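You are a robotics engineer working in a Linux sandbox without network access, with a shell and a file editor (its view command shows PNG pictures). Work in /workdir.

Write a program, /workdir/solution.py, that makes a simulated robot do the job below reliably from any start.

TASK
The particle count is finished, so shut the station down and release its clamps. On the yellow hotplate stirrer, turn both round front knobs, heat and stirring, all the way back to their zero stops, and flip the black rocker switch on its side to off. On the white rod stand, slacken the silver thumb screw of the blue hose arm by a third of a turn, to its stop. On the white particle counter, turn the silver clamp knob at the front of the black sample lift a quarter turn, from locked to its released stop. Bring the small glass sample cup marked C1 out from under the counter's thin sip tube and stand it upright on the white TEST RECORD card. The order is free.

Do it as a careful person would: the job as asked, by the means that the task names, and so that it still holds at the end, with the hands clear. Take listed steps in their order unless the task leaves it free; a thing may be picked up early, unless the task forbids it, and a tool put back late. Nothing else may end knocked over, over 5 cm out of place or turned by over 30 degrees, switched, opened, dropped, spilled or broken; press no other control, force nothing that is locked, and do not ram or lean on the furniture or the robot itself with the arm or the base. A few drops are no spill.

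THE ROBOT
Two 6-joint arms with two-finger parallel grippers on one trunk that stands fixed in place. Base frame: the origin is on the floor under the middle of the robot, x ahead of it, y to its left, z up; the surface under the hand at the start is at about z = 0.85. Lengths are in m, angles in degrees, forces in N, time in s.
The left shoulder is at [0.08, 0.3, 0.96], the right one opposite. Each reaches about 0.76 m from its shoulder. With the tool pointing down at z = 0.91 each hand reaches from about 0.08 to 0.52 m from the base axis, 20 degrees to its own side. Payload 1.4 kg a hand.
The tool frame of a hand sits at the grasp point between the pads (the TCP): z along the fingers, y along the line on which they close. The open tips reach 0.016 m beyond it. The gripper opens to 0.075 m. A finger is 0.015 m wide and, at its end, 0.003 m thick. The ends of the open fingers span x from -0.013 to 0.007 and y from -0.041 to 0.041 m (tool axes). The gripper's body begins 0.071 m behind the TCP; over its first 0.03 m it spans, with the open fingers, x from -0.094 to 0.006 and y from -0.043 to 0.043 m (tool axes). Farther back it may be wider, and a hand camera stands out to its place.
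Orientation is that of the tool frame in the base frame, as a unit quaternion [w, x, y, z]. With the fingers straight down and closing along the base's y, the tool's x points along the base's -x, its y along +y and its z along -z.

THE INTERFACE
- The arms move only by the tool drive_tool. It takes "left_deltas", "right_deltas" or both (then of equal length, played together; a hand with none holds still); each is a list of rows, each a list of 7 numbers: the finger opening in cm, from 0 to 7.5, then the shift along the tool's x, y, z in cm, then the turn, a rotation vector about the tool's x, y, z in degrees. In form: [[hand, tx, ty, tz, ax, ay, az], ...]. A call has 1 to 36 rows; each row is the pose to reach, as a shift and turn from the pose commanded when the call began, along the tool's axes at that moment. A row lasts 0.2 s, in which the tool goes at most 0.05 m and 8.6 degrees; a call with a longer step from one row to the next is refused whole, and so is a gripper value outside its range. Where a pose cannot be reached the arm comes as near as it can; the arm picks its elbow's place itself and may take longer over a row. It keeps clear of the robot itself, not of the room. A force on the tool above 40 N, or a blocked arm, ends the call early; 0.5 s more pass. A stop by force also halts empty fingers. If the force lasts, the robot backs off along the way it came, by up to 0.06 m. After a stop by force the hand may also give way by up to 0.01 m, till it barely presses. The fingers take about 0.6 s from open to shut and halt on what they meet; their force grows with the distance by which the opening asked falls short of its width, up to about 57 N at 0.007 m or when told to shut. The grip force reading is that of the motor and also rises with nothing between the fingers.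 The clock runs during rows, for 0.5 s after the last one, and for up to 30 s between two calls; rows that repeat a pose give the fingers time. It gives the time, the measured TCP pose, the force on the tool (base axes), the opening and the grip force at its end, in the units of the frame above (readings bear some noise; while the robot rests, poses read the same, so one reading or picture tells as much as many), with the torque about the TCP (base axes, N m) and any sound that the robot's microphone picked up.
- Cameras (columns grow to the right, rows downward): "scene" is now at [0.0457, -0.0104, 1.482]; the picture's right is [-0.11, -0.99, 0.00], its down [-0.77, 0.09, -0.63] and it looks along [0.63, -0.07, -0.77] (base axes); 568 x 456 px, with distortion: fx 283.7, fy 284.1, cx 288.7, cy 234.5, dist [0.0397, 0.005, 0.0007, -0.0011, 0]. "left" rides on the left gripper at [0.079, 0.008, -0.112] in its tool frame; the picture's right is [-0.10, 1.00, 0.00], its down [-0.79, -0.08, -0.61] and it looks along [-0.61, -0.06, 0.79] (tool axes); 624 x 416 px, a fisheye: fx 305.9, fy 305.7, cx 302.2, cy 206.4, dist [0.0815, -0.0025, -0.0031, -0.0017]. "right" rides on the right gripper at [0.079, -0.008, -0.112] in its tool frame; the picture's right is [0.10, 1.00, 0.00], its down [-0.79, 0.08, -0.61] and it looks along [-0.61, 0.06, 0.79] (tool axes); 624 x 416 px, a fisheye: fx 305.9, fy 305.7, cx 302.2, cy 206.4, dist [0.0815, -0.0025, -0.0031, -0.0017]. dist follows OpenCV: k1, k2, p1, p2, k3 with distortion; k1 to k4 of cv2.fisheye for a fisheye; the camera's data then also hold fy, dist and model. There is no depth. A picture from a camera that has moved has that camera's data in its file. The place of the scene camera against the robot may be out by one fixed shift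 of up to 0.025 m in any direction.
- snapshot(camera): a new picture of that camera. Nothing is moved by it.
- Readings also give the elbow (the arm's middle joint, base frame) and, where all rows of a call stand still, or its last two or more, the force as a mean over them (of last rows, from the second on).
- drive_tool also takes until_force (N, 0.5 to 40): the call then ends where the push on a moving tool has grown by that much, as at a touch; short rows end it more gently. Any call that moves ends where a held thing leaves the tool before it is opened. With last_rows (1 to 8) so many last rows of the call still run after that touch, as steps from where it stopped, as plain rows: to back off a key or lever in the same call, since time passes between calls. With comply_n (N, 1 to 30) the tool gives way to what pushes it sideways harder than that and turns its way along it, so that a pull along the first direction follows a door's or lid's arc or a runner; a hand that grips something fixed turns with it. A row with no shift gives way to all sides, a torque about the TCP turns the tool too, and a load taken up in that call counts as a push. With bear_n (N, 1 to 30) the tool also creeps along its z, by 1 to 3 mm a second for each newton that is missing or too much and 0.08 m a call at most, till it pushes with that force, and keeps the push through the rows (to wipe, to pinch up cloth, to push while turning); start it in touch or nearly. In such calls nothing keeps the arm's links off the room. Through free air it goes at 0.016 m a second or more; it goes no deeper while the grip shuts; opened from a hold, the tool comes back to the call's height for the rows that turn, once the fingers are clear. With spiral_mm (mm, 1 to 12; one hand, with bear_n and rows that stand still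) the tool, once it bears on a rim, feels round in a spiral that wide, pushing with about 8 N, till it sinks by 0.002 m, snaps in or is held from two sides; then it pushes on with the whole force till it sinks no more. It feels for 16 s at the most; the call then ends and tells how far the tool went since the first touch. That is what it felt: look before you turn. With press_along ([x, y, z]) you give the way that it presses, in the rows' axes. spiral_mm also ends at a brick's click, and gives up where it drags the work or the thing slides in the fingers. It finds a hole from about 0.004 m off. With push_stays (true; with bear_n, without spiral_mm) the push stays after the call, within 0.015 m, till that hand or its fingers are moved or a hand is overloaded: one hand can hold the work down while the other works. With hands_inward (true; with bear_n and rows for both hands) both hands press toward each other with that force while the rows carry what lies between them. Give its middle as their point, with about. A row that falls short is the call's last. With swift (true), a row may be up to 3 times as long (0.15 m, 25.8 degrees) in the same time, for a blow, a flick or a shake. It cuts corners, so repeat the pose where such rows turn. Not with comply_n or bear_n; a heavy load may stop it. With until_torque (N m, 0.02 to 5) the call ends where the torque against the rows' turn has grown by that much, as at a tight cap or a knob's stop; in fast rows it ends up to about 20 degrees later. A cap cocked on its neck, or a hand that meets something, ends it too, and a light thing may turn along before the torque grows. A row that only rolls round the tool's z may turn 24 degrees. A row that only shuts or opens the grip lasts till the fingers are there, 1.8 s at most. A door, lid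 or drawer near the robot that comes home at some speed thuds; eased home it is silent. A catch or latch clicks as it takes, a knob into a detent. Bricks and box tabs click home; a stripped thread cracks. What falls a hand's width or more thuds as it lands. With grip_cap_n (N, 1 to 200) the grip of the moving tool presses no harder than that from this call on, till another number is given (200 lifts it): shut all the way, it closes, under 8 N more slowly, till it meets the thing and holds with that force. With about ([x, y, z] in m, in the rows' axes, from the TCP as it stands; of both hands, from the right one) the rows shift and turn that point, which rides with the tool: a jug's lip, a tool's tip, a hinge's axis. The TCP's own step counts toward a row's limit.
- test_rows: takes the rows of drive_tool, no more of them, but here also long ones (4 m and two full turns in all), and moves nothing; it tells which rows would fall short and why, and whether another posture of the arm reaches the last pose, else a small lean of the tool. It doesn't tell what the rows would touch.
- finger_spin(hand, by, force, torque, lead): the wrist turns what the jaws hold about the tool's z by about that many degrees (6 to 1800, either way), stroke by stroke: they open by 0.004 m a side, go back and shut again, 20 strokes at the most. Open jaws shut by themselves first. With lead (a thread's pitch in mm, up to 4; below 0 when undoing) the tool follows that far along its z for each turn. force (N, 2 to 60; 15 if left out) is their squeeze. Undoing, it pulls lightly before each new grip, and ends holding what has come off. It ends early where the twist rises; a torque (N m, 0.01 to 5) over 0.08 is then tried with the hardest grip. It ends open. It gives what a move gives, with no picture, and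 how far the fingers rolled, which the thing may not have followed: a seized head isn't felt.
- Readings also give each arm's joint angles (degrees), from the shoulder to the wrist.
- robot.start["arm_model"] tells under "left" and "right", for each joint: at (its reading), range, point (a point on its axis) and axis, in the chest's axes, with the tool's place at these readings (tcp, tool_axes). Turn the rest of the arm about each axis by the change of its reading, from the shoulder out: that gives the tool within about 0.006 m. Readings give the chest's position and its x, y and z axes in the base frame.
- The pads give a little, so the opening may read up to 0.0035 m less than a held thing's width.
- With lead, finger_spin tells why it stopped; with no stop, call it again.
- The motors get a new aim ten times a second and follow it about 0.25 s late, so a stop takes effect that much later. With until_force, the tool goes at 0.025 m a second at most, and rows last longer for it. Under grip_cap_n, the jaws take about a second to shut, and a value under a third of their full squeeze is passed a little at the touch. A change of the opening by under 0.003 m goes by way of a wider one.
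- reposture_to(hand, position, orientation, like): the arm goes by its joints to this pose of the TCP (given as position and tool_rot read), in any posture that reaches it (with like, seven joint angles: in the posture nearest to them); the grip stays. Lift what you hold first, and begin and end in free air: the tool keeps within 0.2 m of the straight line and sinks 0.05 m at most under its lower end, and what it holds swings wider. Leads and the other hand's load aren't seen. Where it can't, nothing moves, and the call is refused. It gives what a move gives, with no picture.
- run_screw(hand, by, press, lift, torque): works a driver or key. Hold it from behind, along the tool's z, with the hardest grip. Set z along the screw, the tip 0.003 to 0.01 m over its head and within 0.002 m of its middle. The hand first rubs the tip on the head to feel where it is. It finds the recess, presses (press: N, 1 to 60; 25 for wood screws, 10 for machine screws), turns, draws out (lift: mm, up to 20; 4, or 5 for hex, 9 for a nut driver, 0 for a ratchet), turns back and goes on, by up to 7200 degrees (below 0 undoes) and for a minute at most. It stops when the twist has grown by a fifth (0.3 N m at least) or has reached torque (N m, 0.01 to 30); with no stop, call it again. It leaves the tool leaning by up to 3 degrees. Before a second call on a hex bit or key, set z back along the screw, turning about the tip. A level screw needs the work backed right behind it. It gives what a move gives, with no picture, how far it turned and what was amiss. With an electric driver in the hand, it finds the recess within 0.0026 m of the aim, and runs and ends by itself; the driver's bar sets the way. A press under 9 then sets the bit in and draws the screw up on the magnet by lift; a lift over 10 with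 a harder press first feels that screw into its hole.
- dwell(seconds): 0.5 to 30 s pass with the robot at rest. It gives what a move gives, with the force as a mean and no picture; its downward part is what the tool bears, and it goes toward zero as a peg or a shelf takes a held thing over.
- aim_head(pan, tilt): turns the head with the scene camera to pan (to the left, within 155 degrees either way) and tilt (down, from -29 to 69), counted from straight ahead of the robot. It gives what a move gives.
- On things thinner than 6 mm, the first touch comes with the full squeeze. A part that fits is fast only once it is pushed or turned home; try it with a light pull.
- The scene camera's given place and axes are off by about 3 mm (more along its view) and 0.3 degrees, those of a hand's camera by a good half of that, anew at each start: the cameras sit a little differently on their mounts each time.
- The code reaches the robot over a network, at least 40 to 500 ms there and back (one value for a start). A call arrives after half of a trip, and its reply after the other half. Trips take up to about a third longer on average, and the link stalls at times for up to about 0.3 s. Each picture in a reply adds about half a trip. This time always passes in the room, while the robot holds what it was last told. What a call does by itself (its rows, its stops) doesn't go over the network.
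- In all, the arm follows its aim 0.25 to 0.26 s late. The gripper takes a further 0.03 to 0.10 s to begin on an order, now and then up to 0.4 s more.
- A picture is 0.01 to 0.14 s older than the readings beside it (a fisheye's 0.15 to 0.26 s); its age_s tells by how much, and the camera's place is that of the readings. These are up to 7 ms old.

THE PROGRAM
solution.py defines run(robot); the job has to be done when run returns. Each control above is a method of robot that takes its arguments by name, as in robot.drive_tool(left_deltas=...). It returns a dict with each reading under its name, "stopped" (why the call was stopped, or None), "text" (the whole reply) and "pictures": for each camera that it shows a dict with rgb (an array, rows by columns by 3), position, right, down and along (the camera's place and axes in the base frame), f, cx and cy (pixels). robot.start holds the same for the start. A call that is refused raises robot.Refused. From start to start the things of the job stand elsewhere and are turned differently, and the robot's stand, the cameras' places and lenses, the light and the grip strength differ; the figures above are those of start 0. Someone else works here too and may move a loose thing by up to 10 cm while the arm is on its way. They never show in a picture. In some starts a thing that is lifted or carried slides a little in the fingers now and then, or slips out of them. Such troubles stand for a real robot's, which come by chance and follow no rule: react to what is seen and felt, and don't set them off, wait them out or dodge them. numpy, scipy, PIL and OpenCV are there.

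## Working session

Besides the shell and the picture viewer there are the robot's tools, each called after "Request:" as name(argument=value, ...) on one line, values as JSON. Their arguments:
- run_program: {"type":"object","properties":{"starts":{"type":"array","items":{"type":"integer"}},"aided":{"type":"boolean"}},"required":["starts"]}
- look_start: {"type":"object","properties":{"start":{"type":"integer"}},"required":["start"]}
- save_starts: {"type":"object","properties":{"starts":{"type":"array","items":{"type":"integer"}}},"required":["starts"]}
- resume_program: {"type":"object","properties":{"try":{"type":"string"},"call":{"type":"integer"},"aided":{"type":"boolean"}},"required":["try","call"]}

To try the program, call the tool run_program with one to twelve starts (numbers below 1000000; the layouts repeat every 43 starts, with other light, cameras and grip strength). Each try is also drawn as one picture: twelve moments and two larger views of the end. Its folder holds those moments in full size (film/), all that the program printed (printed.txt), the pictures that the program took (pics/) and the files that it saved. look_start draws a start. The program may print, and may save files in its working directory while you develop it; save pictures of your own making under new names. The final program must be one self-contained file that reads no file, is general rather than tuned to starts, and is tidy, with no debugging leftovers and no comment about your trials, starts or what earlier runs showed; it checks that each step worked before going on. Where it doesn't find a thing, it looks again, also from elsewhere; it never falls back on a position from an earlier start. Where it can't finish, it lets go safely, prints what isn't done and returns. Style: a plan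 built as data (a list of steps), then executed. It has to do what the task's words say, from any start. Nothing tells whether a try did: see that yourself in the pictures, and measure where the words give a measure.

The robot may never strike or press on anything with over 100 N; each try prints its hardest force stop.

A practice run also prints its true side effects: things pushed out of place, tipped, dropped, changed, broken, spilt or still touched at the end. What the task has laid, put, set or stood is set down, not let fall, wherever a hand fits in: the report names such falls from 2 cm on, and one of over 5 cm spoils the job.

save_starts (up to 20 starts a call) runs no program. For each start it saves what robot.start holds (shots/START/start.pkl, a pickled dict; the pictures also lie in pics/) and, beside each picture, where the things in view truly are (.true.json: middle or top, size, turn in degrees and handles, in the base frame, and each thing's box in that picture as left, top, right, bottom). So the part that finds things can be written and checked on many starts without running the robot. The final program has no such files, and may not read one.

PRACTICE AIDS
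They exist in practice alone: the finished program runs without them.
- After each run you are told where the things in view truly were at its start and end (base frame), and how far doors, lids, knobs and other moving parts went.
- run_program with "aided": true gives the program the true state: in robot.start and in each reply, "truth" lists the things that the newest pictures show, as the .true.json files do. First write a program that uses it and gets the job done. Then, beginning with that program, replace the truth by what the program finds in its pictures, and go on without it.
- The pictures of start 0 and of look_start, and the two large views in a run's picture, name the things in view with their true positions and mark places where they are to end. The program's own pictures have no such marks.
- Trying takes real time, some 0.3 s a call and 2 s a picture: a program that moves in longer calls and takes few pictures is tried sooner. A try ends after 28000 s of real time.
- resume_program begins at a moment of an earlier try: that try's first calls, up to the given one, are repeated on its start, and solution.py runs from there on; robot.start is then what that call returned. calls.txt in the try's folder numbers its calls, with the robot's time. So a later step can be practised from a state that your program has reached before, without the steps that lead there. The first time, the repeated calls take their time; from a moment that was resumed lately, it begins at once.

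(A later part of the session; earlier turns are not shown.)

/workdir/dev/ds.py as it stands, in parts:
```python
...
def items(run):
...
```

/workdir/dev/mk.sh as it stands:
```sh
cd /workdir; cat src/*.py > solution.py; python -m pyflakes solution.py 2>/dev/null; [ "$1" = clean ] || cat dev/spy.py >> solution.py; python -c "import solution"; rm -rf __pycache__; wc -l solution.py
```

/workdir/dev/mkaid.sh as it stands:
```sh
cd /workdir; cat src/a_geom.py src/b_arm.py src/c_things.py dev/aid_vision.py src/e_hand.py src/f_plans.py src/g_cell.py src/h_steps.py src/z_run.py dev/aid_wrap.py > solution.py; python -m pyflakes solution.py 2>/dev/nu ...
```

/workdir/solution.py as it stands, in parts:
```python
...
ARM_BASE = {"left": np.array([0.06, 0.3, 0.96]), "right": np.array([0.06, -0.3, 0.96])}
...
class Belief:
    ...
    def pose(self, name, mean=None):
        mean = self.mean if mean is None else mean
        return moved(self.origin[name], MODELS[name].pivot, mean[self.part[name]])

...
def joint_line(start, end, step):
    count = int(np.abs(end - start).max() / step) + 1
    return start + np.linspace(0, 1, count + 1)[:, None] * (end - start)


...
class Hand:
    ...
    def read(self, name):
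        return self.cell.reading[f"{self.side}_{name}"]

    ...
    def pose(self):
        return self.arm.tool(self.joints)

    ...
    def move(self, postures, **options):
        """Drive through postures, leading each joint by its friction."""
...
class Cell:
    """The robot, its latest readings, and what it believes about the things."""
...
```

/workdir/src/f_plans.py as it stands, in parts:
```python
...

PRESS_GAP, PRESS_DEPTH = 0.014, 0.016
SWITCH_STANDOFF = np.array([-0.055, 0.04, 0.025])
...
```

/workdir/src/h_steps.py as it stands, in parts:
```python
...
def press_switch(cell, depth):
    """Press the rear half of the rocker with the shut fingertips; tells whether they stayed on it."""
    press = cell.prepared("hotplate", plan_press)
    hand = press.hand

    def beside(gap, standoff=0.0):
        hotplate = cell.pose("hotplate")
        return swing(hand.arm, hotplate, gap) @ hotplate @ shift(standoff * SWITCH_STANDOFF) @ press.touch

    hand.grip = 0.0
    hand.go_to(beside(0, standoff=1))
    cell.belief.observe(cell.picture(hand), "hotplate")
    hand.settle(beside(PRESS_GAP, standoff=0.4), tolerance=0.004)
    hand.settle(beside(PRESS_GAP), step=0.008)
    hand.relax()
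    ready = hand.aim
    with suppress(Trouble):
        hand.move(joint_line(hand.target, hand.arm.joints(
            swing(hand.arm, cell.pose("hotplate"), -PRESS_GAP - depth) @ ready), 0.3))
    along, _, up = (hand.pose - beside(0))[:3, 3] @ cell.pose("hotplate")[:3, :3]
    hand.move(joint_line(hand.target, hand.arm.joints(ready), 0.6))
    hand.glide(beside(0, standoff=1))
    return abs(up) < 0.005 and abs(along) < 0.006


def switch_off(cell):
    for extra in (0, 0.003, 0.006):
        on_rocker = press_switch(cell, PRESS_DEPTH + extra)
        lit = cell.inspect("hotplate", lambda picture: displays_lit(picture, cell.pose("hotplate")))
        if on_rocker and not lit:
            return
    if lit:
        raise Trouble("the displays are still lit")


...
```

```bash
cd /workdir && cat > dev/x4.py <<'EOF'

def run(robot):
    cell = Cell(robot)
    hand = min(cell.hands, key=lambda h: h.read('opening')); hand.grip = 0.0
    def sw():
        T = {t['name']: t for t in cell.reading.get('truth') or []}
        return [(t.get('now'), t['centre']) for n, t in T.items() if 'switch' in n], [t['centre'] for n, t in T.items() if n.startswith('hotplate') or 'stirrer' == n[-7:]]
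    q0 = hand.joints; r = np.linalg.norm(hand.pose[:2, 3] - ARM_BASE[hand.side][:2])
    for d in np.arange(0.010, 0.056, 0.004):
        q = q0 - np.array([np.degrees(d / r), 0, 0, 0, 0, 0])
        hand.move(joint_line(hand.target, q, 0.3))
        print('%.0f' % (1000 * d), np.round(1000 * hand.lag, 1), np.round(hand.joints - hand.target, 1), hand.read('wrist_force'), np.round(hand.pose[:3, 3], 4), sw())
    robot.snapshot(camera='scene')
    hand.move(joint_line(hand.target, q0, 0.6)); print(sw())
    print(' ' * 2500)
EOF
cp solution.py dev/keep_solution.py; cat src/*.py dev/x4.py > solution.py
```

```text
(no output)
```

Request:
resume_program(try="019_start107", call=56, aided=true)

```text
start 107: the program ran to its end; ended at 138 s after 14 calls; force stops 0; side effects: none; picture: runs/020_start107/film.png
truly, at the start (base frame, m): heat knob middle [0.648, 0.191, 0.901], turned to 120.0 degrees (shut 0.0, open 270.0); stirring knob middle [0.651, 0.107, 0.901], turned to 135.0 degrees (shut 0.0, open 270.0); arm thumb screw middle [0.755, -0.008, 1.152], turned to 0.0 degrees (shut 0.0, open 120.0); lift clamp knob middle [0.643, -0.394, 0.902], turned to 0.0 degrees (shut 0.0, open 90.0); sample cup middle [0.66, -0.334, 0.892], turned 77.0 degrees; test record card middle [0.589, -0.132, 0.851], turned 37.0 degrees; sample lift middle [0.684, -0.352, 0.884], slid to -0.0 (shut 0.0, open 0.035); control key middle [0.613, -0.542, 0.873], slid to -0.0 (shut 0.0, open 0.003); function key middle [0.616, -0.563, 0.873], slid to -0.0 (shut 0.0, open 0.003); shift key middle [0.633, -0.549, 0.874], slid to -0.0 (shut 0.0, open 0.003); caps lock key middle [0.651, -0.541, 0.876], slid to -0.0 (shut 0.0, open 0.003); system key middle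 [0.618, -0.582, 0.873], slid to -0.0 (shut 0.0, open 0.003); tab key middle [0.67, -0.537, 0.878], slid to -0.0 (shut 0.0, open 0.003); letter z key middle [0.637, -0.579, 0.874], slid to -0.0 (shut 0.0, open 0.003); grave key middle [0.688, -0.53, 0.88], slid to -0.0 (shut 0.0, open 0.003); letter a key middle [0.654, -0.567, 0.876], slid to -0.0 (shut 0.0, open 0.003)
truly, at the end (base frame, m): heat knob middle [0.648, 0.191, 0.901], turned to 0.3 degrees (shut 0.0, open 270.0); stirring knob middle [0.651, 0.107, 0.901], turned to 0.0 degrees (shut 0.0, open 270.0); arm thumb screw middle [0.755, -0.008, 1.152], turned to 0.0 degrees (shut 0.0, open 120.0); lift clamp knob middle [0.643, -0.394, 0.902], turned to 0.0 degrees (shut 0.0, open 90.0); sample cup middle [0.66, -0.334, 0.892], turned 77.0 degrees; test record card middle [0.589, -0.132, 0.851], turned 37.0 degrees; hotplate stirrer middle [0.799, 0.156, 0.9], turned -87.0 degrees; big beaker middle [0.826, 0.166, 1.03], turned -38.0 degrees; tube stand middle [0.855, -0.048, 1.21], turned -90.0 degrees; hotplate stirrer cord middle [1.035, 0.039, 0.859]; blue hose arm middle [0.786, 0.025, 1.165], turned to 0.0 degrees (shut 0.0, open 110.0); control key middle [0.613, -0.542, 0.873], slid to -0.0 (shut 0.0, open 0.003); hotplate stirrer plug middle [1.093, -0.03, 0.908], turned -90.0 degrees
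truly, parts that move: heat knob turns from 0 (shut) to 270 (open) degrees: 120 at the start, -0 to 120 on the way, 0.3 at the end; stirring knob turns from 0 (shut) to 270 (open) degrees: 135 at the start, -0 to 135 on the way, 0 at the end; arm thumb screw turns from 0 (shut) to 120 (open) degrees: 0 at the start, 0 to 0 on the way, 0 at the end; lift clamp knob turns from 0 (shut) to 90 (open) degrees: 0 at the start, 0 to 0 on the way, 0 at the end; sample lift slides from 0 (shut) to 35 (open) mm: -0 at the start, -0 to -0 on the way, -0 at the end; control key slides from 0 (shut) to 3 (open) mm: -0 at the start, -0 to -0 on the way, -0 at the end; function key slides from 0 (shut) to 3 (open) mm: -0 at the start, -0 to -0 on the way, -0 at the end; shift key slides from 0 (shut) to 3 (open) mm: -0 at the start, -0 to -0 on the way, -0 at the end
```

```bash
cd /workdir && cp dev/keep_solution.py solution.py; head -20 runs/020_start107/printed.txt | cut -c1-250
```

```text
10 [ 0.6 -1.9 -0.4] [-0.3 -0.1  0.2 -0.2 -0.5 -0. ] [-2.2, -0.7, -0.2] [0.7676 0.2803 0.9168] ([], [[0.799, 0.156, 0.9], [1.035, 0.039, 0.859], [1.093, -0.03, 0.908]])
14 [ 0.2 -0.8 -1.1] [-0.1 -0.1  0.1  0.3 -0.4 -0. ] [-5.3, -0.7, -0.5] [0.7671 0.2774 0.9161] ([], [[0.799, 0.156, 0.9], [1.035, 0.039, 0.859], [1.093, -0.03, 0.908]])
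18 [ 0.5  1.6 -1.1] [ 0.  -0.1  0.2  0.1 -0.5 -0. ] [-6.3, -0.6, 1.2] [0.7673 0.2758 0.9161] ([], [[0.799, 0.156, 0.9], [1.035, 0.039, 0.859], [1.093, -0.03, 0.908]])
22 [ 1.5  5.2 -1. ] [ 0.2 -0.   0.1  0.  -0.9 -0. ] [3.3, 1.8, 0.1] [0.7681 0.2754 0.9162] ([], [[0.799, 0.156, 0.9], [1.035, 0.039, 0.859], [1.093, -0.03, 0.908]])
26 [ 1.2  7.9 -1.3] [ 0.5 -0.2  0.4  0.  -1.  -0.2] [-3.6, 1.4, -0.5] [0.7676 0.2741 0.9159] ([], [[0.799, 0.156, 0.9], [1.035, 0.039, 0.859], [1.093, -0.03, 0.908]])
30 [ 2.2  9.9 -1.5] [ 0.5 -0.1  0.3  0.2 -1.4 -0.2] [1.5, 1.5, 0.0] [0.7684 0.2721 0.9157] ([], [[0.799, 0.156, 0.9], [1.035, 0.039, 0.859], [1.093, -0.03, 0.908]])
34 [ 3.1 12.6 -0.6] [ 0.7 -0.1  0.3 -0.1 -1.7 -0.4] [9.8, 3.7, -2.0] [0.7691 0.2708 0.9166] ([], [[0.799, 0.156, 0.9], [1.035, 0.039, 0.859], [1.093, -0.03, 0.908]])
38 [ 3.6 16.5 -1.1] [ 1.  -0.2  0.3  0.  -2.  -0.2] [-12.9, 0.7, 0.8] [0.7694 0.2707 0.9161] ([], [[0.799, 0.156, 0.9], [1.035, 0.039, 0.859], [1.093, -0.03, 0.908]])
42 [ 4.8 19.7  0.2] [ 1.2 -0.2  0.1 -0.  -2.3 -0.3] [4.1, 4.0, -1.8] [0.7703 0.2699 0.9174] ([], [[0.799, 0.156, 0.9], [1.035, 0.039, 0.859], [1.093, -0.03, 0.908]])
46 [ 6.1 23.  -0.2] [ 1.3 -0.1 -0.   0.1 -2.8 -0.3] [-1.8, 2.7, 0.0] [0.7713 0.2693 0.917 ] ([], [[0.799, 0.156, 0.9], [1.035, 0.039, 0.859], [1.093, -0.03, 0.908]])
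50 [ 6.9 26.5 -0.3] [ 1.6 -0.1 -0.1  0.2 -3.1 -0.1] [-2.1, 3.4, 0.8] [0.7718 0.2688 0.9169] ([], [[0.799, 0.156, 0.9], [1.035, 0.039, 0.859], [1.093, -0.03, 0.908]])
54 [ 7.5 29.8 -0.5] [ 1.8 -0.1  0.1 -0.1 -3.3 -0.4] [-7.2, 2.5, 0.0] [0.772  0.2681 0.9167] ([], [[0.799, 0.156, 0.9], [1.035, 0.039, 0.859], [1.093, -0.03, 0.908]])
([], [[0.799, 0.156, 0.9], [1.035, 0.039, 0.859], [1.093, -0.03, 0.908]])
                                                                                                                                                                                                                                                          
```

```bash
cd /workdir && sed -i "s/^    q0 = hand.joints; r/    robot.snapshot(camera=hand.side)\n    q0 = hand.joints; r/" dev/x4.py; cat src/*.py dev/x4.py > solution.py
```

```text
(no output)
```

Request:
resume_program(try="019_start107", call=56, aided=true)

```text
start 107: the program ran to its end; ended at 138 s after 15 calls; force stops 0; side effects: none; picture: runs/021_start107/film.png
truly, at the start (base frame, m): heat knob middle [0.648, 0.191, 0.901], turned to 120.0 degrees (shut 0.0, open 270.0); stirring knob middle [0.651, 0.107, 0.901], turned to 135.0 degrees (shut 0.0, open 270.0); arm thumb screw middle [0.755, -0.008, 1.152], turned to 0.0 degrees (shut 0.0, open 120.0); lift clamp knob middle [0.643, -0.394, 0.902], turned to 0.0 degrees (shut 0.0, open 90.0); sample cup middle [0.66, -0.334, 0.892], turned 77.0 degrees; test record card middle [0.589, -0.132, 0.851], turned 37.0 degrees; sample lift middle [0.684, -0.352, 0.884], slid to -0.0 (shut 0.0, open 0.035); control key middle [0.613, -0.542, 0.873], slid to -0.0 (shut 0.0, open 0.003); function key middle [0.616, -0.563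, 0.873], slid to -0.0 (shut 0.0, open 0.003); shift key middle [0.633, -0.549, 0.874], slid to -0.0 (shut 0.0, open 0.003); caps lock key middle [0.651, -0.541, 0.876], slid to -0.0 (shut 0.0, open 0.003); system key middle [0.618, -0.582, 0.873], slid to -0.0 (shut 0.0, open 0.003); tab key middle [0.67, -0.537, 0.878], slid to -0.0 (shut 0.0, open 0.003); letter z key middle [0.637, -0.579, 0.874], slid to -0.0 (shut 0.0, open 0.003); grave key middle [0.688, -0.53, 0.88], slid to -0.0 (shut 0.0, open 0.003); letter a key middle [0.654, -0.567, 0.876], slid to -0.0 (shut 0.0, open 0.003)
truly, at the end (base frame, m): heat knob middle [0.648, 0.191, 0.901], turned to 0.3 degrees (shut 0.0, open 270.0); stirring knob middle [0.651, 0.107, 0.901], turned to 0.0 degrees (shut 0.0, open 270.0); stirrer power switch middle [0.776, 0.261, 0.902], turned to -13.0 degrees (shut -13.0, open 13.0); arm thumb screw middle [0.755, -0.008, 1.152], turned to 0.0 degrees (shut 0.0, open 120.0); lift clamp knob middle [0.643, -0.394, 0.902], turned to 0.0 degrees (shut 0.0, open 90.0); sample cup middle [0.66, -0.334, 0.892], turned 77.0 degrees; test record card middle [0.589, -0.132, 0.851], turned 37.0 degrees; hotplate stirrer middle [0.799, 0.156, 0.9], turned -87.0 degrees; big beaker middle [0.826, 0.166, 1.03], turned -38.0 degrees; tube stand middle [0.855, -0.048, 1.21], turned -90.0 degrees; hotplate stirrer cord middle [1.035, 0.039, 0.859]; blue hose arm middle [0.786, 0.025, 1.165], turned to 0.0 degrees (shut 0.0, open 110.0); control key middle [0.613, -0.542, 0.873], slid to -0.0 (shut 0.0, open 0.003); hotplate stirrer plug middle [1.093, -0.03, 0.908], turned -90.0 degrees
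truly, parts that move: heat knob turns from 0 (shut) to 270 (open) degrees: 120 at the start, 0.3 to 120 on the way, 0.3 at the end; stirring knob turns from 0 (shut) to 270 (open) degrees: 135 at the start, 0 to 135 on the way, 0 at the end; arm thumb screw turns from 0 (shut) to 120 (open) degrees: 0 at the start, 0 to 0 on the way, 0 at the end; lift clamp knob turns from 0 (shut) to 90 (open) degrees: 0 at the start, 0 to 0 on the way, 0 at the end; sample lift slides from 0 (shut) to 35 (open) mm: -0 at the start, -0 to -0 on the way, -0 at the end; control key slides from 0 (shut) to 3 (open) mm: -0 at the start, -0 to -0 on the way, -0 at the end; function key slides from 0 (shut) to 3 (open) mm: -0 at the start, -0 to -0 on the way, -0 at the end; shift key slides from 0 (shut) to 3 (open) mm: -0 at the start, -0 to -0 on the way, -0 at the end
```

```bash
cd /workdir && cp dev/keep_solution.py solution.py; head -13 runs/021_start107/printed.txt | cut -c1-190; ls runs/021_start107/pics
```

```text
10 [ 0.3 -2.3 -0.5] [-0.3 -0.1  0.2 -0.  -0.4  0. ] [6.6, 1.8, -0.6] [0.7673 0.2799 0.9167] ([(13.0, [0.775, 0.261, 0.902])], [[0.799, 0.156, 0.9], [1.035, 0.039, 0.859], [1.093, -0.03, 0.90
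14 [-0.1 -1.1 -1.7] [-0.2 -0.2  0.3  0.2 -0.5  0. ] [-5.7, -1.1, -0.4] [0.7668 0.2771 0.9155] ([(13.0, [0.775, 0.261, 0.902])], [[0.799, 0.156, 0.9], [1.035, 0.039, 0.859], [1.093, -0.03, 0.
18 [ 0.1  1.3 -1.5] [ 0.  -0.1  0.2  0.3 -0.4 -0. ] [-5.5, 0.3, 1.2] [0.7669 0.2755 0.9157] ([(12.4, [0.775, 0.261, 0.902])], [[0.799, 0.156, 0.9], [1.035, 0.039, 0.859], [1.093, -0.03, 0.90
22 [ 1.3  5.  -0.9] [ 0.2 -0.1  0.2  0.1 -0.9 -0.1] [4.9, 2.2, -0.4] [0.7679 0.2752 0.9163] ([(11.8, [0.775, 0.261, 0.902])], [[0.799, 0.156, 0.9], [1.035, 0.039, 0.859], [1.093, -0.03, 0.90
26 [ 1.6  7.9 -1.1] [ 0.4 -0.1  0.3  0.1 -1.1 -0.3] [-1.2, 1.0, 0.5] [0.768  0.2741 0.9161] ([(5.4, [0.775, 0.261, 0.902])], [[0.799, 0.156, 0.9], [1.035, 0.039, 0.859], [1.093, -0.03, 0.908
30 [ 2.5  9.9 -0. ] [ 0.6 -0.1  0.2 -0.1 -1.3 -0.4] [12.5, 3.8, -1.1] [0.7687 0.2721 0.9172] ([(-7.4, [0.776, 0.261, 0.902])], [[0.799, 0.156, 0.9], [1.035, 0.039, 0.859], [1.093, -0.03, 0.9
34 [ 2.8 13.  -1.7] [ 0.8  0.   0.1  0.1 -1.4 -0.5] [-4.8, 1.7, 0.5] [0.7688 0.2712 0.9155] ([(-13.0, [0.776, 0.261, 0.902])], [[0.799, 0.156, 0.9], [1.035, 0.039, 0.859], [1.093, -0.03, 0.9
38 [ 3.1 16.7 -2. ] [ 1.  -0.1  0.4  0.  -1.8 -0.2] [-8.8, 1.3, 1.3] [0.7689 0.2709 0.9152] ([(-13.0, [0.776, 0.261, 0.902])], [[0.799, 0.156, 0.9], [1.035, 0.039, 0.859], [1.093, -0.03, 0.9
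42 [ 4.9 19.9 -0. ] [ 1.2 -0.1  0.  -0.  -2.3 -0.3] [-7.4, 2.8, 0.1] [0.7704 0.2701 0.9172] ([(-13.0, [0.776, 0.261, 0.902])], [[0.799, 0.156, 0.9], [1.035, 0.039, 0.859], [1.093, -0.03, 0.9
46 [ 6.4 22.8  0.4] [ 1.3 -0.  -0.1 -0.1 -2.8 -0.3] [0.4, 3.7, -0.3] [0.7716 0.2691 0.9176] ([(-13.0, [0.776, 0.261, 0.902])], [[0.799, 0.156, 0.9], [1.035, 0.039, 0.859], [1.093, -0.03, 0.9
50 [ 7.1 26.3  0.5] [ 1.5 -0.  -0.3  0.3 -3.  -0.1] [-1.5, 3.9, -1.0] [0.772  0.2686 0.9177] ([(-13.0, [0.776, 0.261, 0.902])], [[0.799, 0.156, 0.9], [1.035, 0.039, 0.859], [1.093, -0.03, 0.
54 [ 7.9 29.9  0.4] [ 1.8 -0.1 -0.3  0.3 -3.3 -0.1] [-1.6, 2.9, 1.7] [0.7724 0.2682 0.9176] ([(-13.0, [0.776, 0.261, 0.902])], [[0.799, 0.156, 0.9], [1.035, 0.039, 0.859], [1.093, -0.03, 0.9
([(-13.0, [0.776, 0.261, 0.902])], [[0.799, 0.156, 0.9], [1.035, 0.039, 0.859], [1.093, -0.03, 0.908]])
074_left.json
074_left.png
089_scene.json
089_scene.png
```

```bash
cd /workdir && python - <<'EOF'
import re
p='src/f_plans.py'; s=open(p).read()
s=s.replace("PRESS_GAP, PRESS_DEPTH = 0.014, 0.016","# The soft arm has to be aimed well beyond the rocker to press with a few newtons.\nPRESS_GAP, PRESS_DEPTH = 0.014, 0.03")
open(p,'w').write(s)
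p='src/h_steps.py'; s=open(p).read()
s=s.replace("return abs(up) < 0.005 and abs(along) < 0.006","return abs(up) < 0.005 and -0.006 < along < 0.011")
s=s.replace("for extra in (0, 0.003, 0.006):","for extra in (0, 0.005, 0.01):")
open(p,'w').write(s)
EOF
sh dev/mk.sh
```

```text
1879 solution.py
```

Request:
run_program(starts=[173,186,179,199,174,206], aided=true)

```text
start 173: the program ran to its end; ended at 354 s after 192 calls; force stops 0; side effects: none; picture: runs/022_start173/film.png
truly, at the start (base frame, m): heat knob middle [0.558, -0.499, 0.901], turned to 120.0 degrees (shut 0.0, open 270.0); stirring knob middle [0.501, -0.561, 0.901], turned to 135.0 degrees (shut 0.0, open 270.0); stirrer power switch middle [0.697, -0.54, 0.902], turned to 13.0 degrees (shut -13.0, open 13.0); arm thumb screw middle [0.493, -0.717, 1.152], turned to 0.0 degrees (shut 0.0, open 120.0); lift clamp knob middle [0.141, -0.91, 0.902], turned to 0.0 degrees (shut 0.0, open 90.0); sample cup middle [0.209, -0.864, 0.892], turned -146.0 degrees; test record card middle [0.216, -0.66, 0.851], turned -62.0 degrees; sample lift middle [0.199, -0.909, 0.884], slid to -0.0 (shut 0.0, open 0.035); tube stand middle [0.535, -0.815, 1.21], turned -135.0 degrees; control key middle [0.015, -0.993, 0.873], slid to -0.0 (shut 0.0, open 0.003); shift key middle [0.024, -1.012, 0.874], slid to -0.0 (shut 0.0, open 0.003); caps lock key middle [0.042, -1.02, 0.876], slid to -0.0 (shut 0.0, open 0.003); tab key middle [0.059, -1.03, 0.878], slid to -0.0 (shut 0.0, open 0.003); tote lid middle [0.332, -0.863, 0.539], turned -135.0 degrees
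truly, at the end (base frame, m): heat knob middle [0.558, -0.499, 0.901], turned to 0.0 degrees (shut 0.0, open 270.0); stirring knob middle [0.501, -0.561, 0.901], turned to 0.0 degrees (shut 0.0, open 270.0); stirrer power switch middle [0.698, -0.541, 0.902], turned to -9.2 degrees (shut -13.0, open 13.0); arm thumb screw middle [0.493, -0.716, 1.084], turned to 120.0 degrees (shut 0.0, open 120.0); lift clamp knob middle [0.141, -0.91, 0.902], turned to 90.0 degrees (shut 0.0, open 90.0); sample cup middle [0.216, -0.659, 0.87], turned -146.0 degrees; test record card middle [0.217, -0.662, 0.851], turned -62.0 degrees; blue hose arm middle [0.538, -0.714, 1.097], turned to -0.0 degrees (shut 0.0, open 110.0)
truly, parts that move: heat knob turns from 0 (shut) to 270 (open) degrees: 120 at the start, -0 to 120.3 on the way, 0 at the end; stirring knob turns from 0 (shut) to 270 (open) degrees: 135 at the start, -0 to 135 on the way, 0 at the end; stirrer power switch turns from -13 (shut) to 13 (open) degrees: 13 at the start, -9.4 to 13 on the way, -9.2 at the end; arm thumb screw turns from 0 (shut) to 120 (open) degrees: 0 at the start, 0 to 120 on the way, 120 at the end; lift clamp knob turns from 0 (shut) to 90 (open) degrees: 0 at the start, 0 to 90 on the way, 90 at the end; sample lift slides from 0 (shut) to 35 (open) mm: -0 at the start, -0 to -0 on the way, -0 at the end; control key slides from 0 (shut) to 3 (open) mm: -0 at the start, -0 to -0 on the way, -0 at the end; shift key slides from 0 (shut) to 3 (open) mm: -0 at the start, -0 to -0 on the way, -0 at the end

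start 186: the program ran to its end; ended at 390 s after 220 calls; force stops 0; side effects: none; picture: runs/022_start186/film.png
truly, at the start (base frame, m): heat knob middle [0.648, 0.141, 0.901], turned to 120.0 degrees (shut 0.0, open 270.0); stirring knob middle [0.651, 0.057, 0.901], turned to 135.0 degrees (shut 0.0, open 270.0); arm thumb screw middle [0.755, -0.058, 1.152], turned to 0.0 degrees (shut 0.0, open 120.0); lift clamp knob middle [0.643, -0.444, 0.902], turned to 0.0 degrees (shut 0.0, open 90.0); sample cup middle [0.661, -0.385, 0.892], turned -123.0 degrees; test record card middle [0.541, -0.132, 0.851], turned -110.0 degrees; sample lift middle [0.684, -0.402, 0.884], slid to -0.0 (shut 0.0, open 0.035); control key middle [0.613, -0.592, 0.873], slid to -0.0 (shut 0.0, open 0.003); shift key middle [0.633, -0.599, 0.874], slid to -0.0 (shut 0.0, open 0.003); function key middle [0.616, -0.613, 0.873], slid to -0.0 (shut 0.0, open 0.003); caps lock key middle [0.651, -0.591, 0.876], slid to -0.0 (shut 0.0, open 0.003); tab key middle [0.67, -0.587, 0.878], slid to -0.0 (shut 0.0, open 0.003); system key middle [0.618, -0.632, 0.873], slid to -0.0 (shut 0.0, open 0.003); grave key middle [0.688, -0.58, 0.88], slid to -0.0 (shut 0.0, open 0.003); letter z key middle [0.637, -0.629, 0.874], slid to -0.0 (shut 0.0, open 0.003); letter a key middle [0.654, -0.617, 0.876], slid to -0.0 (shut 0.0, open 0.003)
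truly, at the end (base frame, m): heat knob middle [0.648, 0.141, 0.901], turned to 0.0 degrees (shut 0.0, open 270.0); stirring knob middle [0.651, 0.057, 0.901], turned to 0.0 degrees (shut 0.0, open 270.0); arm thumb screw middle [0.757, -0.054, 1.078], turned to 120.0 degrees (shut 0.0, open 120.0); lift clamp knob middle [0.643, -0.444, 0.902], turned to 90.0 degrees (shut 0.0, open 90.0); sample cup middle [0.539, -0.132, 0.87], turned -122.0 degrees; test record card middle [0.542, -0.132, 0.851], turned -110.0 degrees
truly, parts that move: heat knob turns from 0 (shut) to 270 (open) degrees: 120 at the start, -0 to 120 on the way, 0 at the end; stirring knob turns from 0 (shut) to 270 (open) degrees: 135 at the start, -0 to 135.2 on the way, 0 at the end; arm thumb screw turns from 0 (shut) to 120 (open) degrees: 0 at the start, 0 to 120 on the way, 120 at the end; lift clamp knob turns from 0 (shut) to 90 (open) degrees: 0 at the start, 0 to 90 on the way, 90 at the end; sample lift slides from 0 (shut) to 35 (open) mm: -0 at the start, -0 to -0 on the way, -0 at the end; control key slides from 0 (shut) to 3 (open) mm: -0 at the start, -0 to -0 on the way, -0 at the end; shift key slides from 0 (shut) to 3 (open) mm: -0 at the start, -0 to -0 on the way, -0 at the end; function key slides from 0 (shut) to 3 (open) mm: -0 at the start, -0 to -0 on the way, -0 at the end

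start 179: the program ran to its end; ended at 377 s after 218 calls; force stops 0; side effects: none; picture: runs/022_start179/film.png
truly, at the start (base frame, m): heat knob middle [0.548, 0.141, 0.901], turned to 120.0 degrees (shut 0.0, open 270.0); stirring knob middle [0.551, 0.057, 0.901], turned to 135.0 degrees (shut 0.0, open 270.0); arm thumb screw middle [0.655, -0.058, 1.152], turned to 0.0 degrees (shut 0.0, open 120.0); lift clamp knob middle [0.543, -0.444, 0.902], turned to 0.0 degrees (shut 0.0, open 90.0); sample cup middle [0.598, -0.336, 0.892], turned -177.0 degrees; test record card middle [0.41, -0.09, 0.851], turned 147.0 degrees; sample lift middle [0.584, -0.402, 0.884], slid to -0.0 (shut 0.0, open 0.035); control key middle [0.513, -0.592, 0.873], slid to -0.0 (shut 0.0, open 0.003); shift key middle [0.533, -0.599, 0.874], slid to -0.0 (shut 0.0, open 0.003); caps lock key middle [0.551, -0.591, 0.876], slid to -0.0 (shut 0.0, open 0.003); tab key middle [0.57, -0.587, 0.878], slid to -0.0 (shut 0.0, open 0.003); function key middle [0.516, -0.613, 0.873], slid to -0.0 (shut 0.0, open 0.003); grave key middle [0.588, -0.58, 0.88], slid to -0.0 (shut 0.0, open 0.003); escape key middle [0.605, -0.577, 0.882], slid to -0.0 (shut 0.0, open 0.003); system key middle [0.518, -0.632, 0.873], slid to -0.0 (shut 0.0, open 0.003); letter a key middle [0.554, -0.617, 0.876], slid to -0.0 (shut 0.0, open 0.003)
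truly, at the end (base frame, m): heat knob middle [0.548, 0.141, 0.901], turned to 0.0 degrees (shut 0.0, open 270.0); stirring knob middle [0.551, 0.057, 0.901], turned to 0.0 degrees (shut 0.0, open 270.0); arm thumb screw middle [0.655, -0.058, 1.084], turned to 120.0 degrees (shut 0.0, open 120.0); lift clamp knob middle [0.543, -0.444, 0.902], turned to 90.0 degrees (shut 0.0, open 90.0); sample cup middle [0.405, -0.091, 0.87], turned -177.0 degrees; test record card middle [0.41, -0.09, 0.851], turned 147.0 degrees; sample lift middle [0.584, -0.402, 0.884], slid to -0.0 (shut 0.0, open 0.035); control key middle [0.513, -0.592, 0.873], slid to -0.0 (shut 0.0, open 0.003); function key middle [0.516, -0.613, 0.873], slid to -0.0 (shut 0.0, open 0.003); shift key middle [0.533, -0.599, 0.874], slid to -0.0 (shut 0.0, open 0.003); caps lock key middle [0.551, -0.591, 0.876], slid to -0.0 (shut 0.0, open 0.003); system key middle [0.518, -0.632, 0.873], slid to -0.0 (shut 0.0, open 0.003); tab key middle [0.57, -0.587, 0.878], slid to -0.0 (shut 0.0, open 0.003); letter z key middle [0.537, -0.629, 0.874], slid to -0.0 (shut 0.0, open 0.003); alt key middle [0.521, -0.65, 0.873], slid to -0.0 (shut 0.0, open 0.003); grave key middle [0.588, -0.58, 0.88], slid to -0.0 (shut 0.0, open 0.003)
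truly, parts that move: heat knob turns from 0 (shut) to 270 (open) degrees: 120 at the start, -0 to 120 on the way, 0 at the end; stirring knob turns from 0 (shut) to 270 (open) degrees: 135 at the start, -0 to 135 on the way, 0 at the end; arm thumb screw turns from 0 (shut) to 120 (open) degrees: 0 at the start, 0 to 120 on the way, 120 at the end; lift clamp knob turns from 0 (shut) to 90 (open) degrees: 0 at the start, 0 to 90 on the way, 90 at the end; sample lift slides from 0 (shut) to 35 (open) mm: -0 at the start, -0 to -0 on the way, -0 at the end; control key slides from 0 (shut) to 3 (open) mm: -0 at the start, -0 to -0 on the way, -0 at the end; shift key slides from 0 (shut) to 3 (open) mm: -0 at the start, -0 to -0 on the way, -0 at the end; caps lock key slides from 0 (shut) to 3 (open) mm: -0 at the start, -0 to -0 on the way, -0 at the end

start 199: the program ran to its end; ended at 380 s after 195 calls; force stops 0; side effects: none; picture: runs/022_start199/film.png
truly, at the start (base frame, m): heat knob middle [0.598, 0.091, 0.901], turned to 120.0 degrees (shut 0.0, open 270.0); stirring knob middle [0.601, 0.007, 0.901], turned to 135.0 degrees (shut 0.0, open 270.0); stirrer power switch middle [0.725, 0.161, 0.902], turned to 13.0 degrees (shut -13.0, open 13.0); arm thumb screw middle [0.705, -0.108, 1.152], turned to 0.0 degrees (shut 0.0, open 120.0); lift clamp knob middle [0.593, -0.494, 0.902], turned to 0.0 degrees (shut 0.0, open 90.0); sample cup middle [0.619, -0.371, 0.892], turned 133.0 degrees; test record card middle [0.49, -0.183, 0.851], turned 32.0 degrees; sample lift middle [0.634, -0.452, 0.884], slid to -0.0 (shut 0.0, open 0.035); control key middle [0.563, -0.642, 0.873], slid to -0.0 (shut 0.0, open 0.003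); shift key middle [0.583, -0.649, 0.874], slid to -0.0 (shut 0.0, open 0.003); caps lock key middle [0.601, -0.641, 0.876], slid to -0.0 (shut 0.0, open 0.003); function key middle [0.566, -0.663, 0.873], slid to -0.0 (shut 0.0, open 0.003); tab key middle [0.62, -0.637, 0.878], slid to -0.0 (shut 0.0, open 0.003); grave key middle [0.638, -0.63, 0.88], slid to -0.0 (shut 0.0, open 0.003); escape key middle [0.655, -0.627, 0.882], slid to -0.0 (shut 0.0, open 0.003); system key middle [0.568, -0.682, 0.873], slid to -0.0 (shut 0.0, open 0.003)
truly, at the end (base frame, m): heat knob middle [0.598, 0.091, 0.901], turned to 0.0 degrees (shut 0.0, open 270.0); stirring knob middle [0.601, 0.007, 0.901], turned to 0.0 degrees (shut 0.0, open 270.0); arm thumb screw middle [0.705, -0.108, 1.084], turned to 119.9 degrees (shut 0.0, open 120.0); lift clamp knob middle [0.593, -0.494, 0.902], turned to 90.0 degrees (shut 0.0, open 90.0); sample cup middle [0.487, -0.181, 0.87], turned 133.0 degrees; test record card middle [0.491, -0.182, 0.851], turned 32.0 degrees; sample lift middle [0.634, -0.452, 0.884], slid to -0.0 (shut 0.0, open 0.035); control key middle [0.563, -0.642, 0.873], slid to -0.0 (shut 0.0, open 0.003)
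truly, parts that move: heat knob turns from 0 (shut) to 270 (open) degrees: 120 at the start, -0 to 120 on the way, 0 at the end; stirring knob turns from 0 (shut) to 270 (open) degrees: 135 at the start, -0 to 135 on the way, 0 at the end; stirrer power switch turns from -13 (shut) to 13 (open) degrees: 13 at the start, -11.7 to 13 on the way, -11.7 at the end; arm thumb screw turns from 0 (shut) to 120 (open) degrees: 0 at the start, 0 to 120 on the way, 119.9 at the end; lift clamp knob turns from 0 (shut) to 90 (open) degrees: 0 at the start, 0 to 90 on the way, 90 at the end; sample lift slides from 0 (shut) to 35 (open) mm: -0 at the start, -0 to -0 on the way, -0 at the end; control key slides from 0 (shut) to 3 (open) mm: -0 at the start, -0 to -0 on the way, -0 at the end; shift key slides from 0 (shut) to 3 (open) mm: -0 at the start, -0 to -0 on the way, -0 at the end

start 174: the program ran to its end; ended at 340 s after 172 calls; force stops 0; side effects: none; picture: runs/022_start174/film.png
truly, at the start (base frame, m): heat knob middle [0.498, -0.009, 0.901], turned to 120.0 degrees (shut 0.0, open 270.0); stirring knob middle [0.501, -0.093, 0.901], turned to 135.0 degrees (shut 0.0, open 270.0); stirrer power switch middle [0.625, 0.061, 0.902], turned to 13.0 degrees (shut -13.0, open 13.0); arm thumb screw middle [0.605, -0.208, 1.152], turned to 0.0 degrees (shut 0.0, open 120.0); lift clamp knob middle [0.493, -0.594, 0.902], turned to 0.0 degrees (shut 0.0, open 90.0); sample cup middle [0.533, -0.477, 0.892], turned 95.0 degrees; test record card middle [0.365, -0.247, 0.851], turned 150.0 degrees; sample lift middle [0.534, -0.552, 0.884], slid to -0.0 (shut 0.0, open 0.035); tube stand middle [0.705, -0.248, 1.21], turned -90.0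 degrees; hotplate stirrer middle [0.649, -0.044, 0.9], turned -87.0 degrees; blue hose arm middle [0.636, -0.175, 1.165], turned to 0.0 degrees (shut 0.0, open 110.0); big beaker middle [0.676, -0.034, 1.03], turned -38.0 degrees; tote lid middle [0.595, -0.425, 0.539], turned -90.0 degrees; grave key middle [0.538, -0.73, 0.88], slid to -0.0 (shut 0.0, open 0.003)
truly, at the end (base frame, m): heat knob middle [0.498, -0.009, 0.901], turned to 0.0 degrees (shut 0.0, open 270.0); stirring knob middle [0.501, -0.093, 0.901], turned to 0.0 degrees (shut 0.0, open 270.0); stirrer power switch middle [0.626, 0.061, 0.902], turned to -13.0 degrees (shut -13.0, open 13.0); arm thumb screw middle [0.605, -0.208, 1.084], turned to 120.0 degrees (shut 0.0, open 120.0); lift clamp knob middle [0.493, -0.594, 0.902], turned to 90.0 degrees (shut 0.0, open 90.0); sample cup middle [0.363, -0.245, 0.87], turned 95.0 degrees; test record card middle [0.368, -0.246, 0.851], turned 150.0 degrees; sample lift middle [0.534, -0.552, 0.884], slid to -0.0 (shut 0.0, open 0.035); blue hose arm middle [0.635, -0.175, 1.097], turned to -0.0 degrees (shut 0.0, open 110.0)
truly, parts that move: heat knob turns from 0 (shut) to 270 (open) degrees: 120 at the start, -0 to 120 on the way, 0 at the end; stirring knob turns from 0 (shut) to 270 (open) degrees: 135 at the start, -0 to 135 on the way, 0 at the end; stirrer power switch turns from -13 (shut) to 13 (open) degrees: 13 at the start, -13 to 13 on the way, -13 at the end; arm thumb screw turns from 0 (shut) to 120 (open) degrees: 0 at the start, 0 to 120 on the way, 120 at the end; lift clamp knob turns from 0 (shut) to 90 (open) degrees: 0 at the start, 0 to 90 on the way, 90 at the end; sample lift slides from 0 (shut) to 35 (open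) mm: -0 at the start, -0 to -0 on the way, -0 at the end; blue hose arm turns from 0 (shut) to 110 (open) degrees: 0 at the start, 0 to 2.3 on the way, -0 at the end; grave key slides from 0 (shut) to 3 (open) mm: -0 at the start, -0 to -0 on the way, -0 at the end

start 206: the program ran to its end; ended at 429 s after 248 calls; force stops 0; side effects: none; picture: runs/022_start206/film.png
truly, at the start (base frame, m): heat knob middle [0.648, 0.041, 0.901], turned to 120.0 degrees (shut 0.0, open 270.0); stirring knob middle [0.651, -0.043, 0.901], turned to 135.0 degrees (shut 0.0, open 270.0); stirrer power switch middle [0.775, 0.111, 0.902], turned to 13.0 degrees (shut -13.0, open 13.0); arm thumb screw middle [0.755, -0.158, 1.152], turned to 0.0 degrees (shut 0.0, open 120.0); lift clamp knob middle [0.643, -0.544, 0.902], turned to 0.0 degrees (shut 0.0, open 90.0); sample cup middle [0.677, -0.475, 0.892], turned 110.0 degrees; test record card middle [0.558, -0.2, 0.851], turned -175.0 degrees; sample lift middle [0.684, -0.502, 0.884], slid to -0.0 (shut 0.0, open 0.035); control key middle [0.613, -0.692, 0.873], slid to -0.0 (shut 0.0, open 0.003)
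truly, at the end (base frame, m): heat knob middle [0.648, 0.041, 0.901], turned to 0.1 degrees (shut 0.0, open 270.0); stirring knob middle [0.651, -0.043, 0.901], turned to 0.0 degrees (shut 0.0, open 270.0); stirrer power switch middle [0.776, 0.111, 0.902], turned to -13.0 degrees (shut -13.0, open 13.0); arm thumb screw middle [0.756, -0.157, 1.082], turned to 120.0 degrees (shut 0.0, open 120.0); lift clamp knob middle [0.643, -0.544, 0.902], turned to 90.0 degrees (shut 0.0, open 90.0); sample cup middle [0.557, -0.203, 0.87], turned 111.0 degrees; test record card middle [0.56, -0.199, 0.851], turned -175.0 degrees
truly, parts that move: heat knob turns from 0 (shut) to 270 (open) degrees: 120 at the start, -0 to 120.4 on the way, 0.1 at the end; stirring knob turns from 0 (shut) to 270 (open) degrees: 135 at the start, -0 to 135 on the way, 0 at the end; stirrer power switch turns from -13 (shut) to 13 (open) degrees: 13 at the start, -13 to 13 on the way, -13 at the end; arm thumb screw turns from 0 (shut) to 120 (open) degrees: 0 at the start, 0 to 120 on the way, 120 at the end; lift clamp knob turns from 0 (shut) to 90 (open) degrees: 0 at the start, 0 to 90 on the way, 90 at the end; sample lift slides from 0 (shut) to 35 (open) mm: -0 at the start, -0 to -0 on the way, -0 at the end; control key slides from 0 (shut) to 3 (open) mm: -0 at the start, -0 to -0 on the way, -0 at the end; blue hose arm turns from 0 (shut) to 110 (open) degrees: 0 at the start, 0 to 1.2 on the way, -0 at the end
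```

```bash
cd /workdir; python dev/sm.py runs/022_*; cat dev/p1.py
```

```text
== runs/022_start173 switch [(1, 13.0), (53, -7.9), (78, -9.4)]
   9:ptr 122.4; 23: heat 135.0 T; 26:ptr -2.3; 29:ptr 133.5; 43: stirring 146.5 T; 46:ptr -0.0; [49 hotplate BAD 0.00] 55:press F; 58:lit F; [61 hotplate BAD 0.00] 68:press F; 71:lit F; [74 hotplate BAD 0.00] 80:press T; 83:lit F; 121: thumb screw 133.2 T; [130 card BAD 0.07] 130:on F [ 179.8 -100. 24.8]; 130:haul r card; 166:on T [-1.5 0.1 0.7]; 180: clamp 104.7 F; 183:star 90.3; 189:on T [-1.3 1.7 0.9];
   worst settle lags [(11.0, 62), (3.7, 141), (3.6, 148)] trims [1, 1, 1, 1]
== runs/022_start174 switch [(1, 13.0), (58, -13.0)]
   9:ptr 120.0; 25: heat 132.9 T; 28:ptr -0.7; 31:ptr 134.9; 44: stirring 148.0 T; 47:ptr 1.0; 60:press T; 63:lit F; 104: thumb screw 133.4 T; [113 card BAD 0.08] 113:on F [-261.9 113.6 22.5]; 113:haul r card; 146:on T [4.4 1.8 1.7]; 160: clamp 104.8 F; 163:star 90.2; 169:on T [5. 1.6 1.9];
   worst settle lags [(6.3, 150), (2.4, 124), (2.2, 19)] trims [2, 1, 1, 1]
== runs/022_start179 switch [(12, 13.0), (59, -13.0), (72, -11.8)]
   9:ptr 120.8; 22: heat 134.5 T; 25:ptr -1.0; 28:ptr 132.0; 49: stirring 144.9 T; 52:ptr 1.1; 61:press F; 64:lit F; 73:press T; 76:lit F; 115: thumb screw 133.2 T; [124 card BAD 0.07] 124:on F [-292.4 103.5 23.6]; 124:haul r detour; 145:on F [-254.7 133.9 24.9]; 145:haul r card; 176:on T [2.1 3.6 1.8]; 190: clamp 84.9 F; 193:star 85.0; 206: clamp 23.7 F; 209:star 90.2; 215:on T [3.2 3.4 2. ];
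   worst settle lags [(5.5, 35), (3.6, 41), (2.8, 68)] trims [5, 3, 1]
== runs/022_start186 switch [(15, 13.0), (75, -13.0)]
   [6 stand BAD 0.23] 
   9 TROUBLE the pointer of the heat knob cannot be made out @ zero_knob>inspect>pointer>pointer_angle
   12:ptr 120.1; 25: heat 133.6 T; 
   28 TROUBLE the pointer of the heat knob cannot be made out @ zero_knob>inspect>pointer>pointer_angle
   31:ptr -0.9; 34:ptr 133.0; 47: stirring 119.6 F; 50:ptr 15.9; 65: stirring 29.1 T; 68:ptr 0.8; [71 hotplate BAD 0.21] 77:press T; 80:lit F; 119: thumb screw 133.9 F; 135: thumb screw 22.9 T; [144 card BAD 0.09] 144:on F [198.7 196.5 23.7]; 144:haul r card; 178:on T [ 0.9 -1.6 1.6]; 191: clamp 86.1 F; 194:star 86.5; 208: clamp 23.2 T; 211:star 90.3; 217:on T [-0.7 -2.9 1.3];
   worst settle lags [(2.8, 72), (2.5, 182), (2.5, 155)] trims [2, 2, 1]
== runs/022_start199 switch [(1, 13.0), (64, -11.7)]
   
   9 TROUBLE the pointer of the heat knob cannot be made out @ zero_knob>inspect>pointer>pointer_angle
   12:ptr 121.1; 32: heat 134.3 T; 35:ptr -0.6; 38:ptr 134.1; 54: stirring 148.5 F; 57:ptr 2.0; 66:press T; 69:lit F; 110: thumb screw 133.7 T; [119 card BAD 0.06] 119:on F [ 12.9 -227.2 23.2]; 119:haul r card; 153:on T [-1.9 2.7 1.2]; 167: clamp 85.0 F; 170:star 85.9; 183: clamp 23.9 F; 186:star 90.2; 192:on T [-2.3 3.9 0.1];
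   worst settle lags [(10.3, 42), (8.0, 46), (5.9, 48)] trims [6, 1, 1, 1]
== runs/022_start206 switch [(1, 13.0), (109, -13.0)]
   
   9 TROUBLE the pointer of the heat knob cannot be made out @ zero_knob>inspect>pointer>pointer_angle
   
   13 TROUBLE the pointer of the heat knob cannot be made out @ zero_knob>inspect>pointer>pointer_angle
   
   17 TROUBLE the pointer of the heat knob cannot be made out @ zero_knob>inspect>pointer>pointer_angle
   21:ptr 120.9; 34: heat 114.1 F; 
   37 TROUBLE the pointer of the heat knob cannot be made out @ zero_knob>inspect>pointer>pointer_angle
   40:ptr 5.7; 53: heat 22.8 T; 
   56 TROUBLE the pointer of the heat knob cannot be made out @ zero_knob>inspect>pointer>pointer_angle
   59:ptr -0.3; 62:ptr 133.3; 77: stirring 124.1 F; 80:ptr 11.2; 98: stirring 24.2 T; 101:ptr 1.0; [105 hotplate BAD 0.10] 111:press T; 114:lit F; 157: thumb screw 132.6 T; [166 card BAD 0.16] 166:on F [-98. 280.7 23.9]; 166:haul r card; 207:on T [3. 3.4 0.6]; 220: clamp 84.1 F; 223:star 90.5; 236: clamp 24.1 F; 239:star 90.1; 245:on T [3.2 1.7 0.1];
   worst settle lags [(6.4, 181), (4.6, 90), (4.4, 174)] trims [4, 3, 2, 2]
from pt import *
def descr(T):
    z=T[:3,2]; pitch=np.degrees(np.arcsin(-z[2])); yaw=np.degrees(np.arctan2(z[1],z[0])); R=inverse(aim(pitch,yaw))@T; return np.round([pitch,yaw,heading(R)])
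print(ROCKER_FACING)
for k,v in sorted(stations().items()):
    c=cell(v[0]); t=time.time()
    try:
        p=plan_press(c,c.hands); T=c.pose('hotplate')@p.touch
        tip,fl=((carry(p.touch,finger_corners(i))@ROCKER_FACING).min() for i in (0,3))
        print(np.array(k),v[0],p.hand.side,descr(p.touch),'slant %.0f'%np.degrees(np.arcsin((fl-tip)/0.022/1.25)),np.round(p.hand.arm.joints(T)),'gap %.1f'%(1000*p.hand.arm.clearance(p.hand.arm.joints(T),0,c.solids())[0]),'%.1fs'%(time.time()-t))
    except Trouble as e: print(k,e)
```

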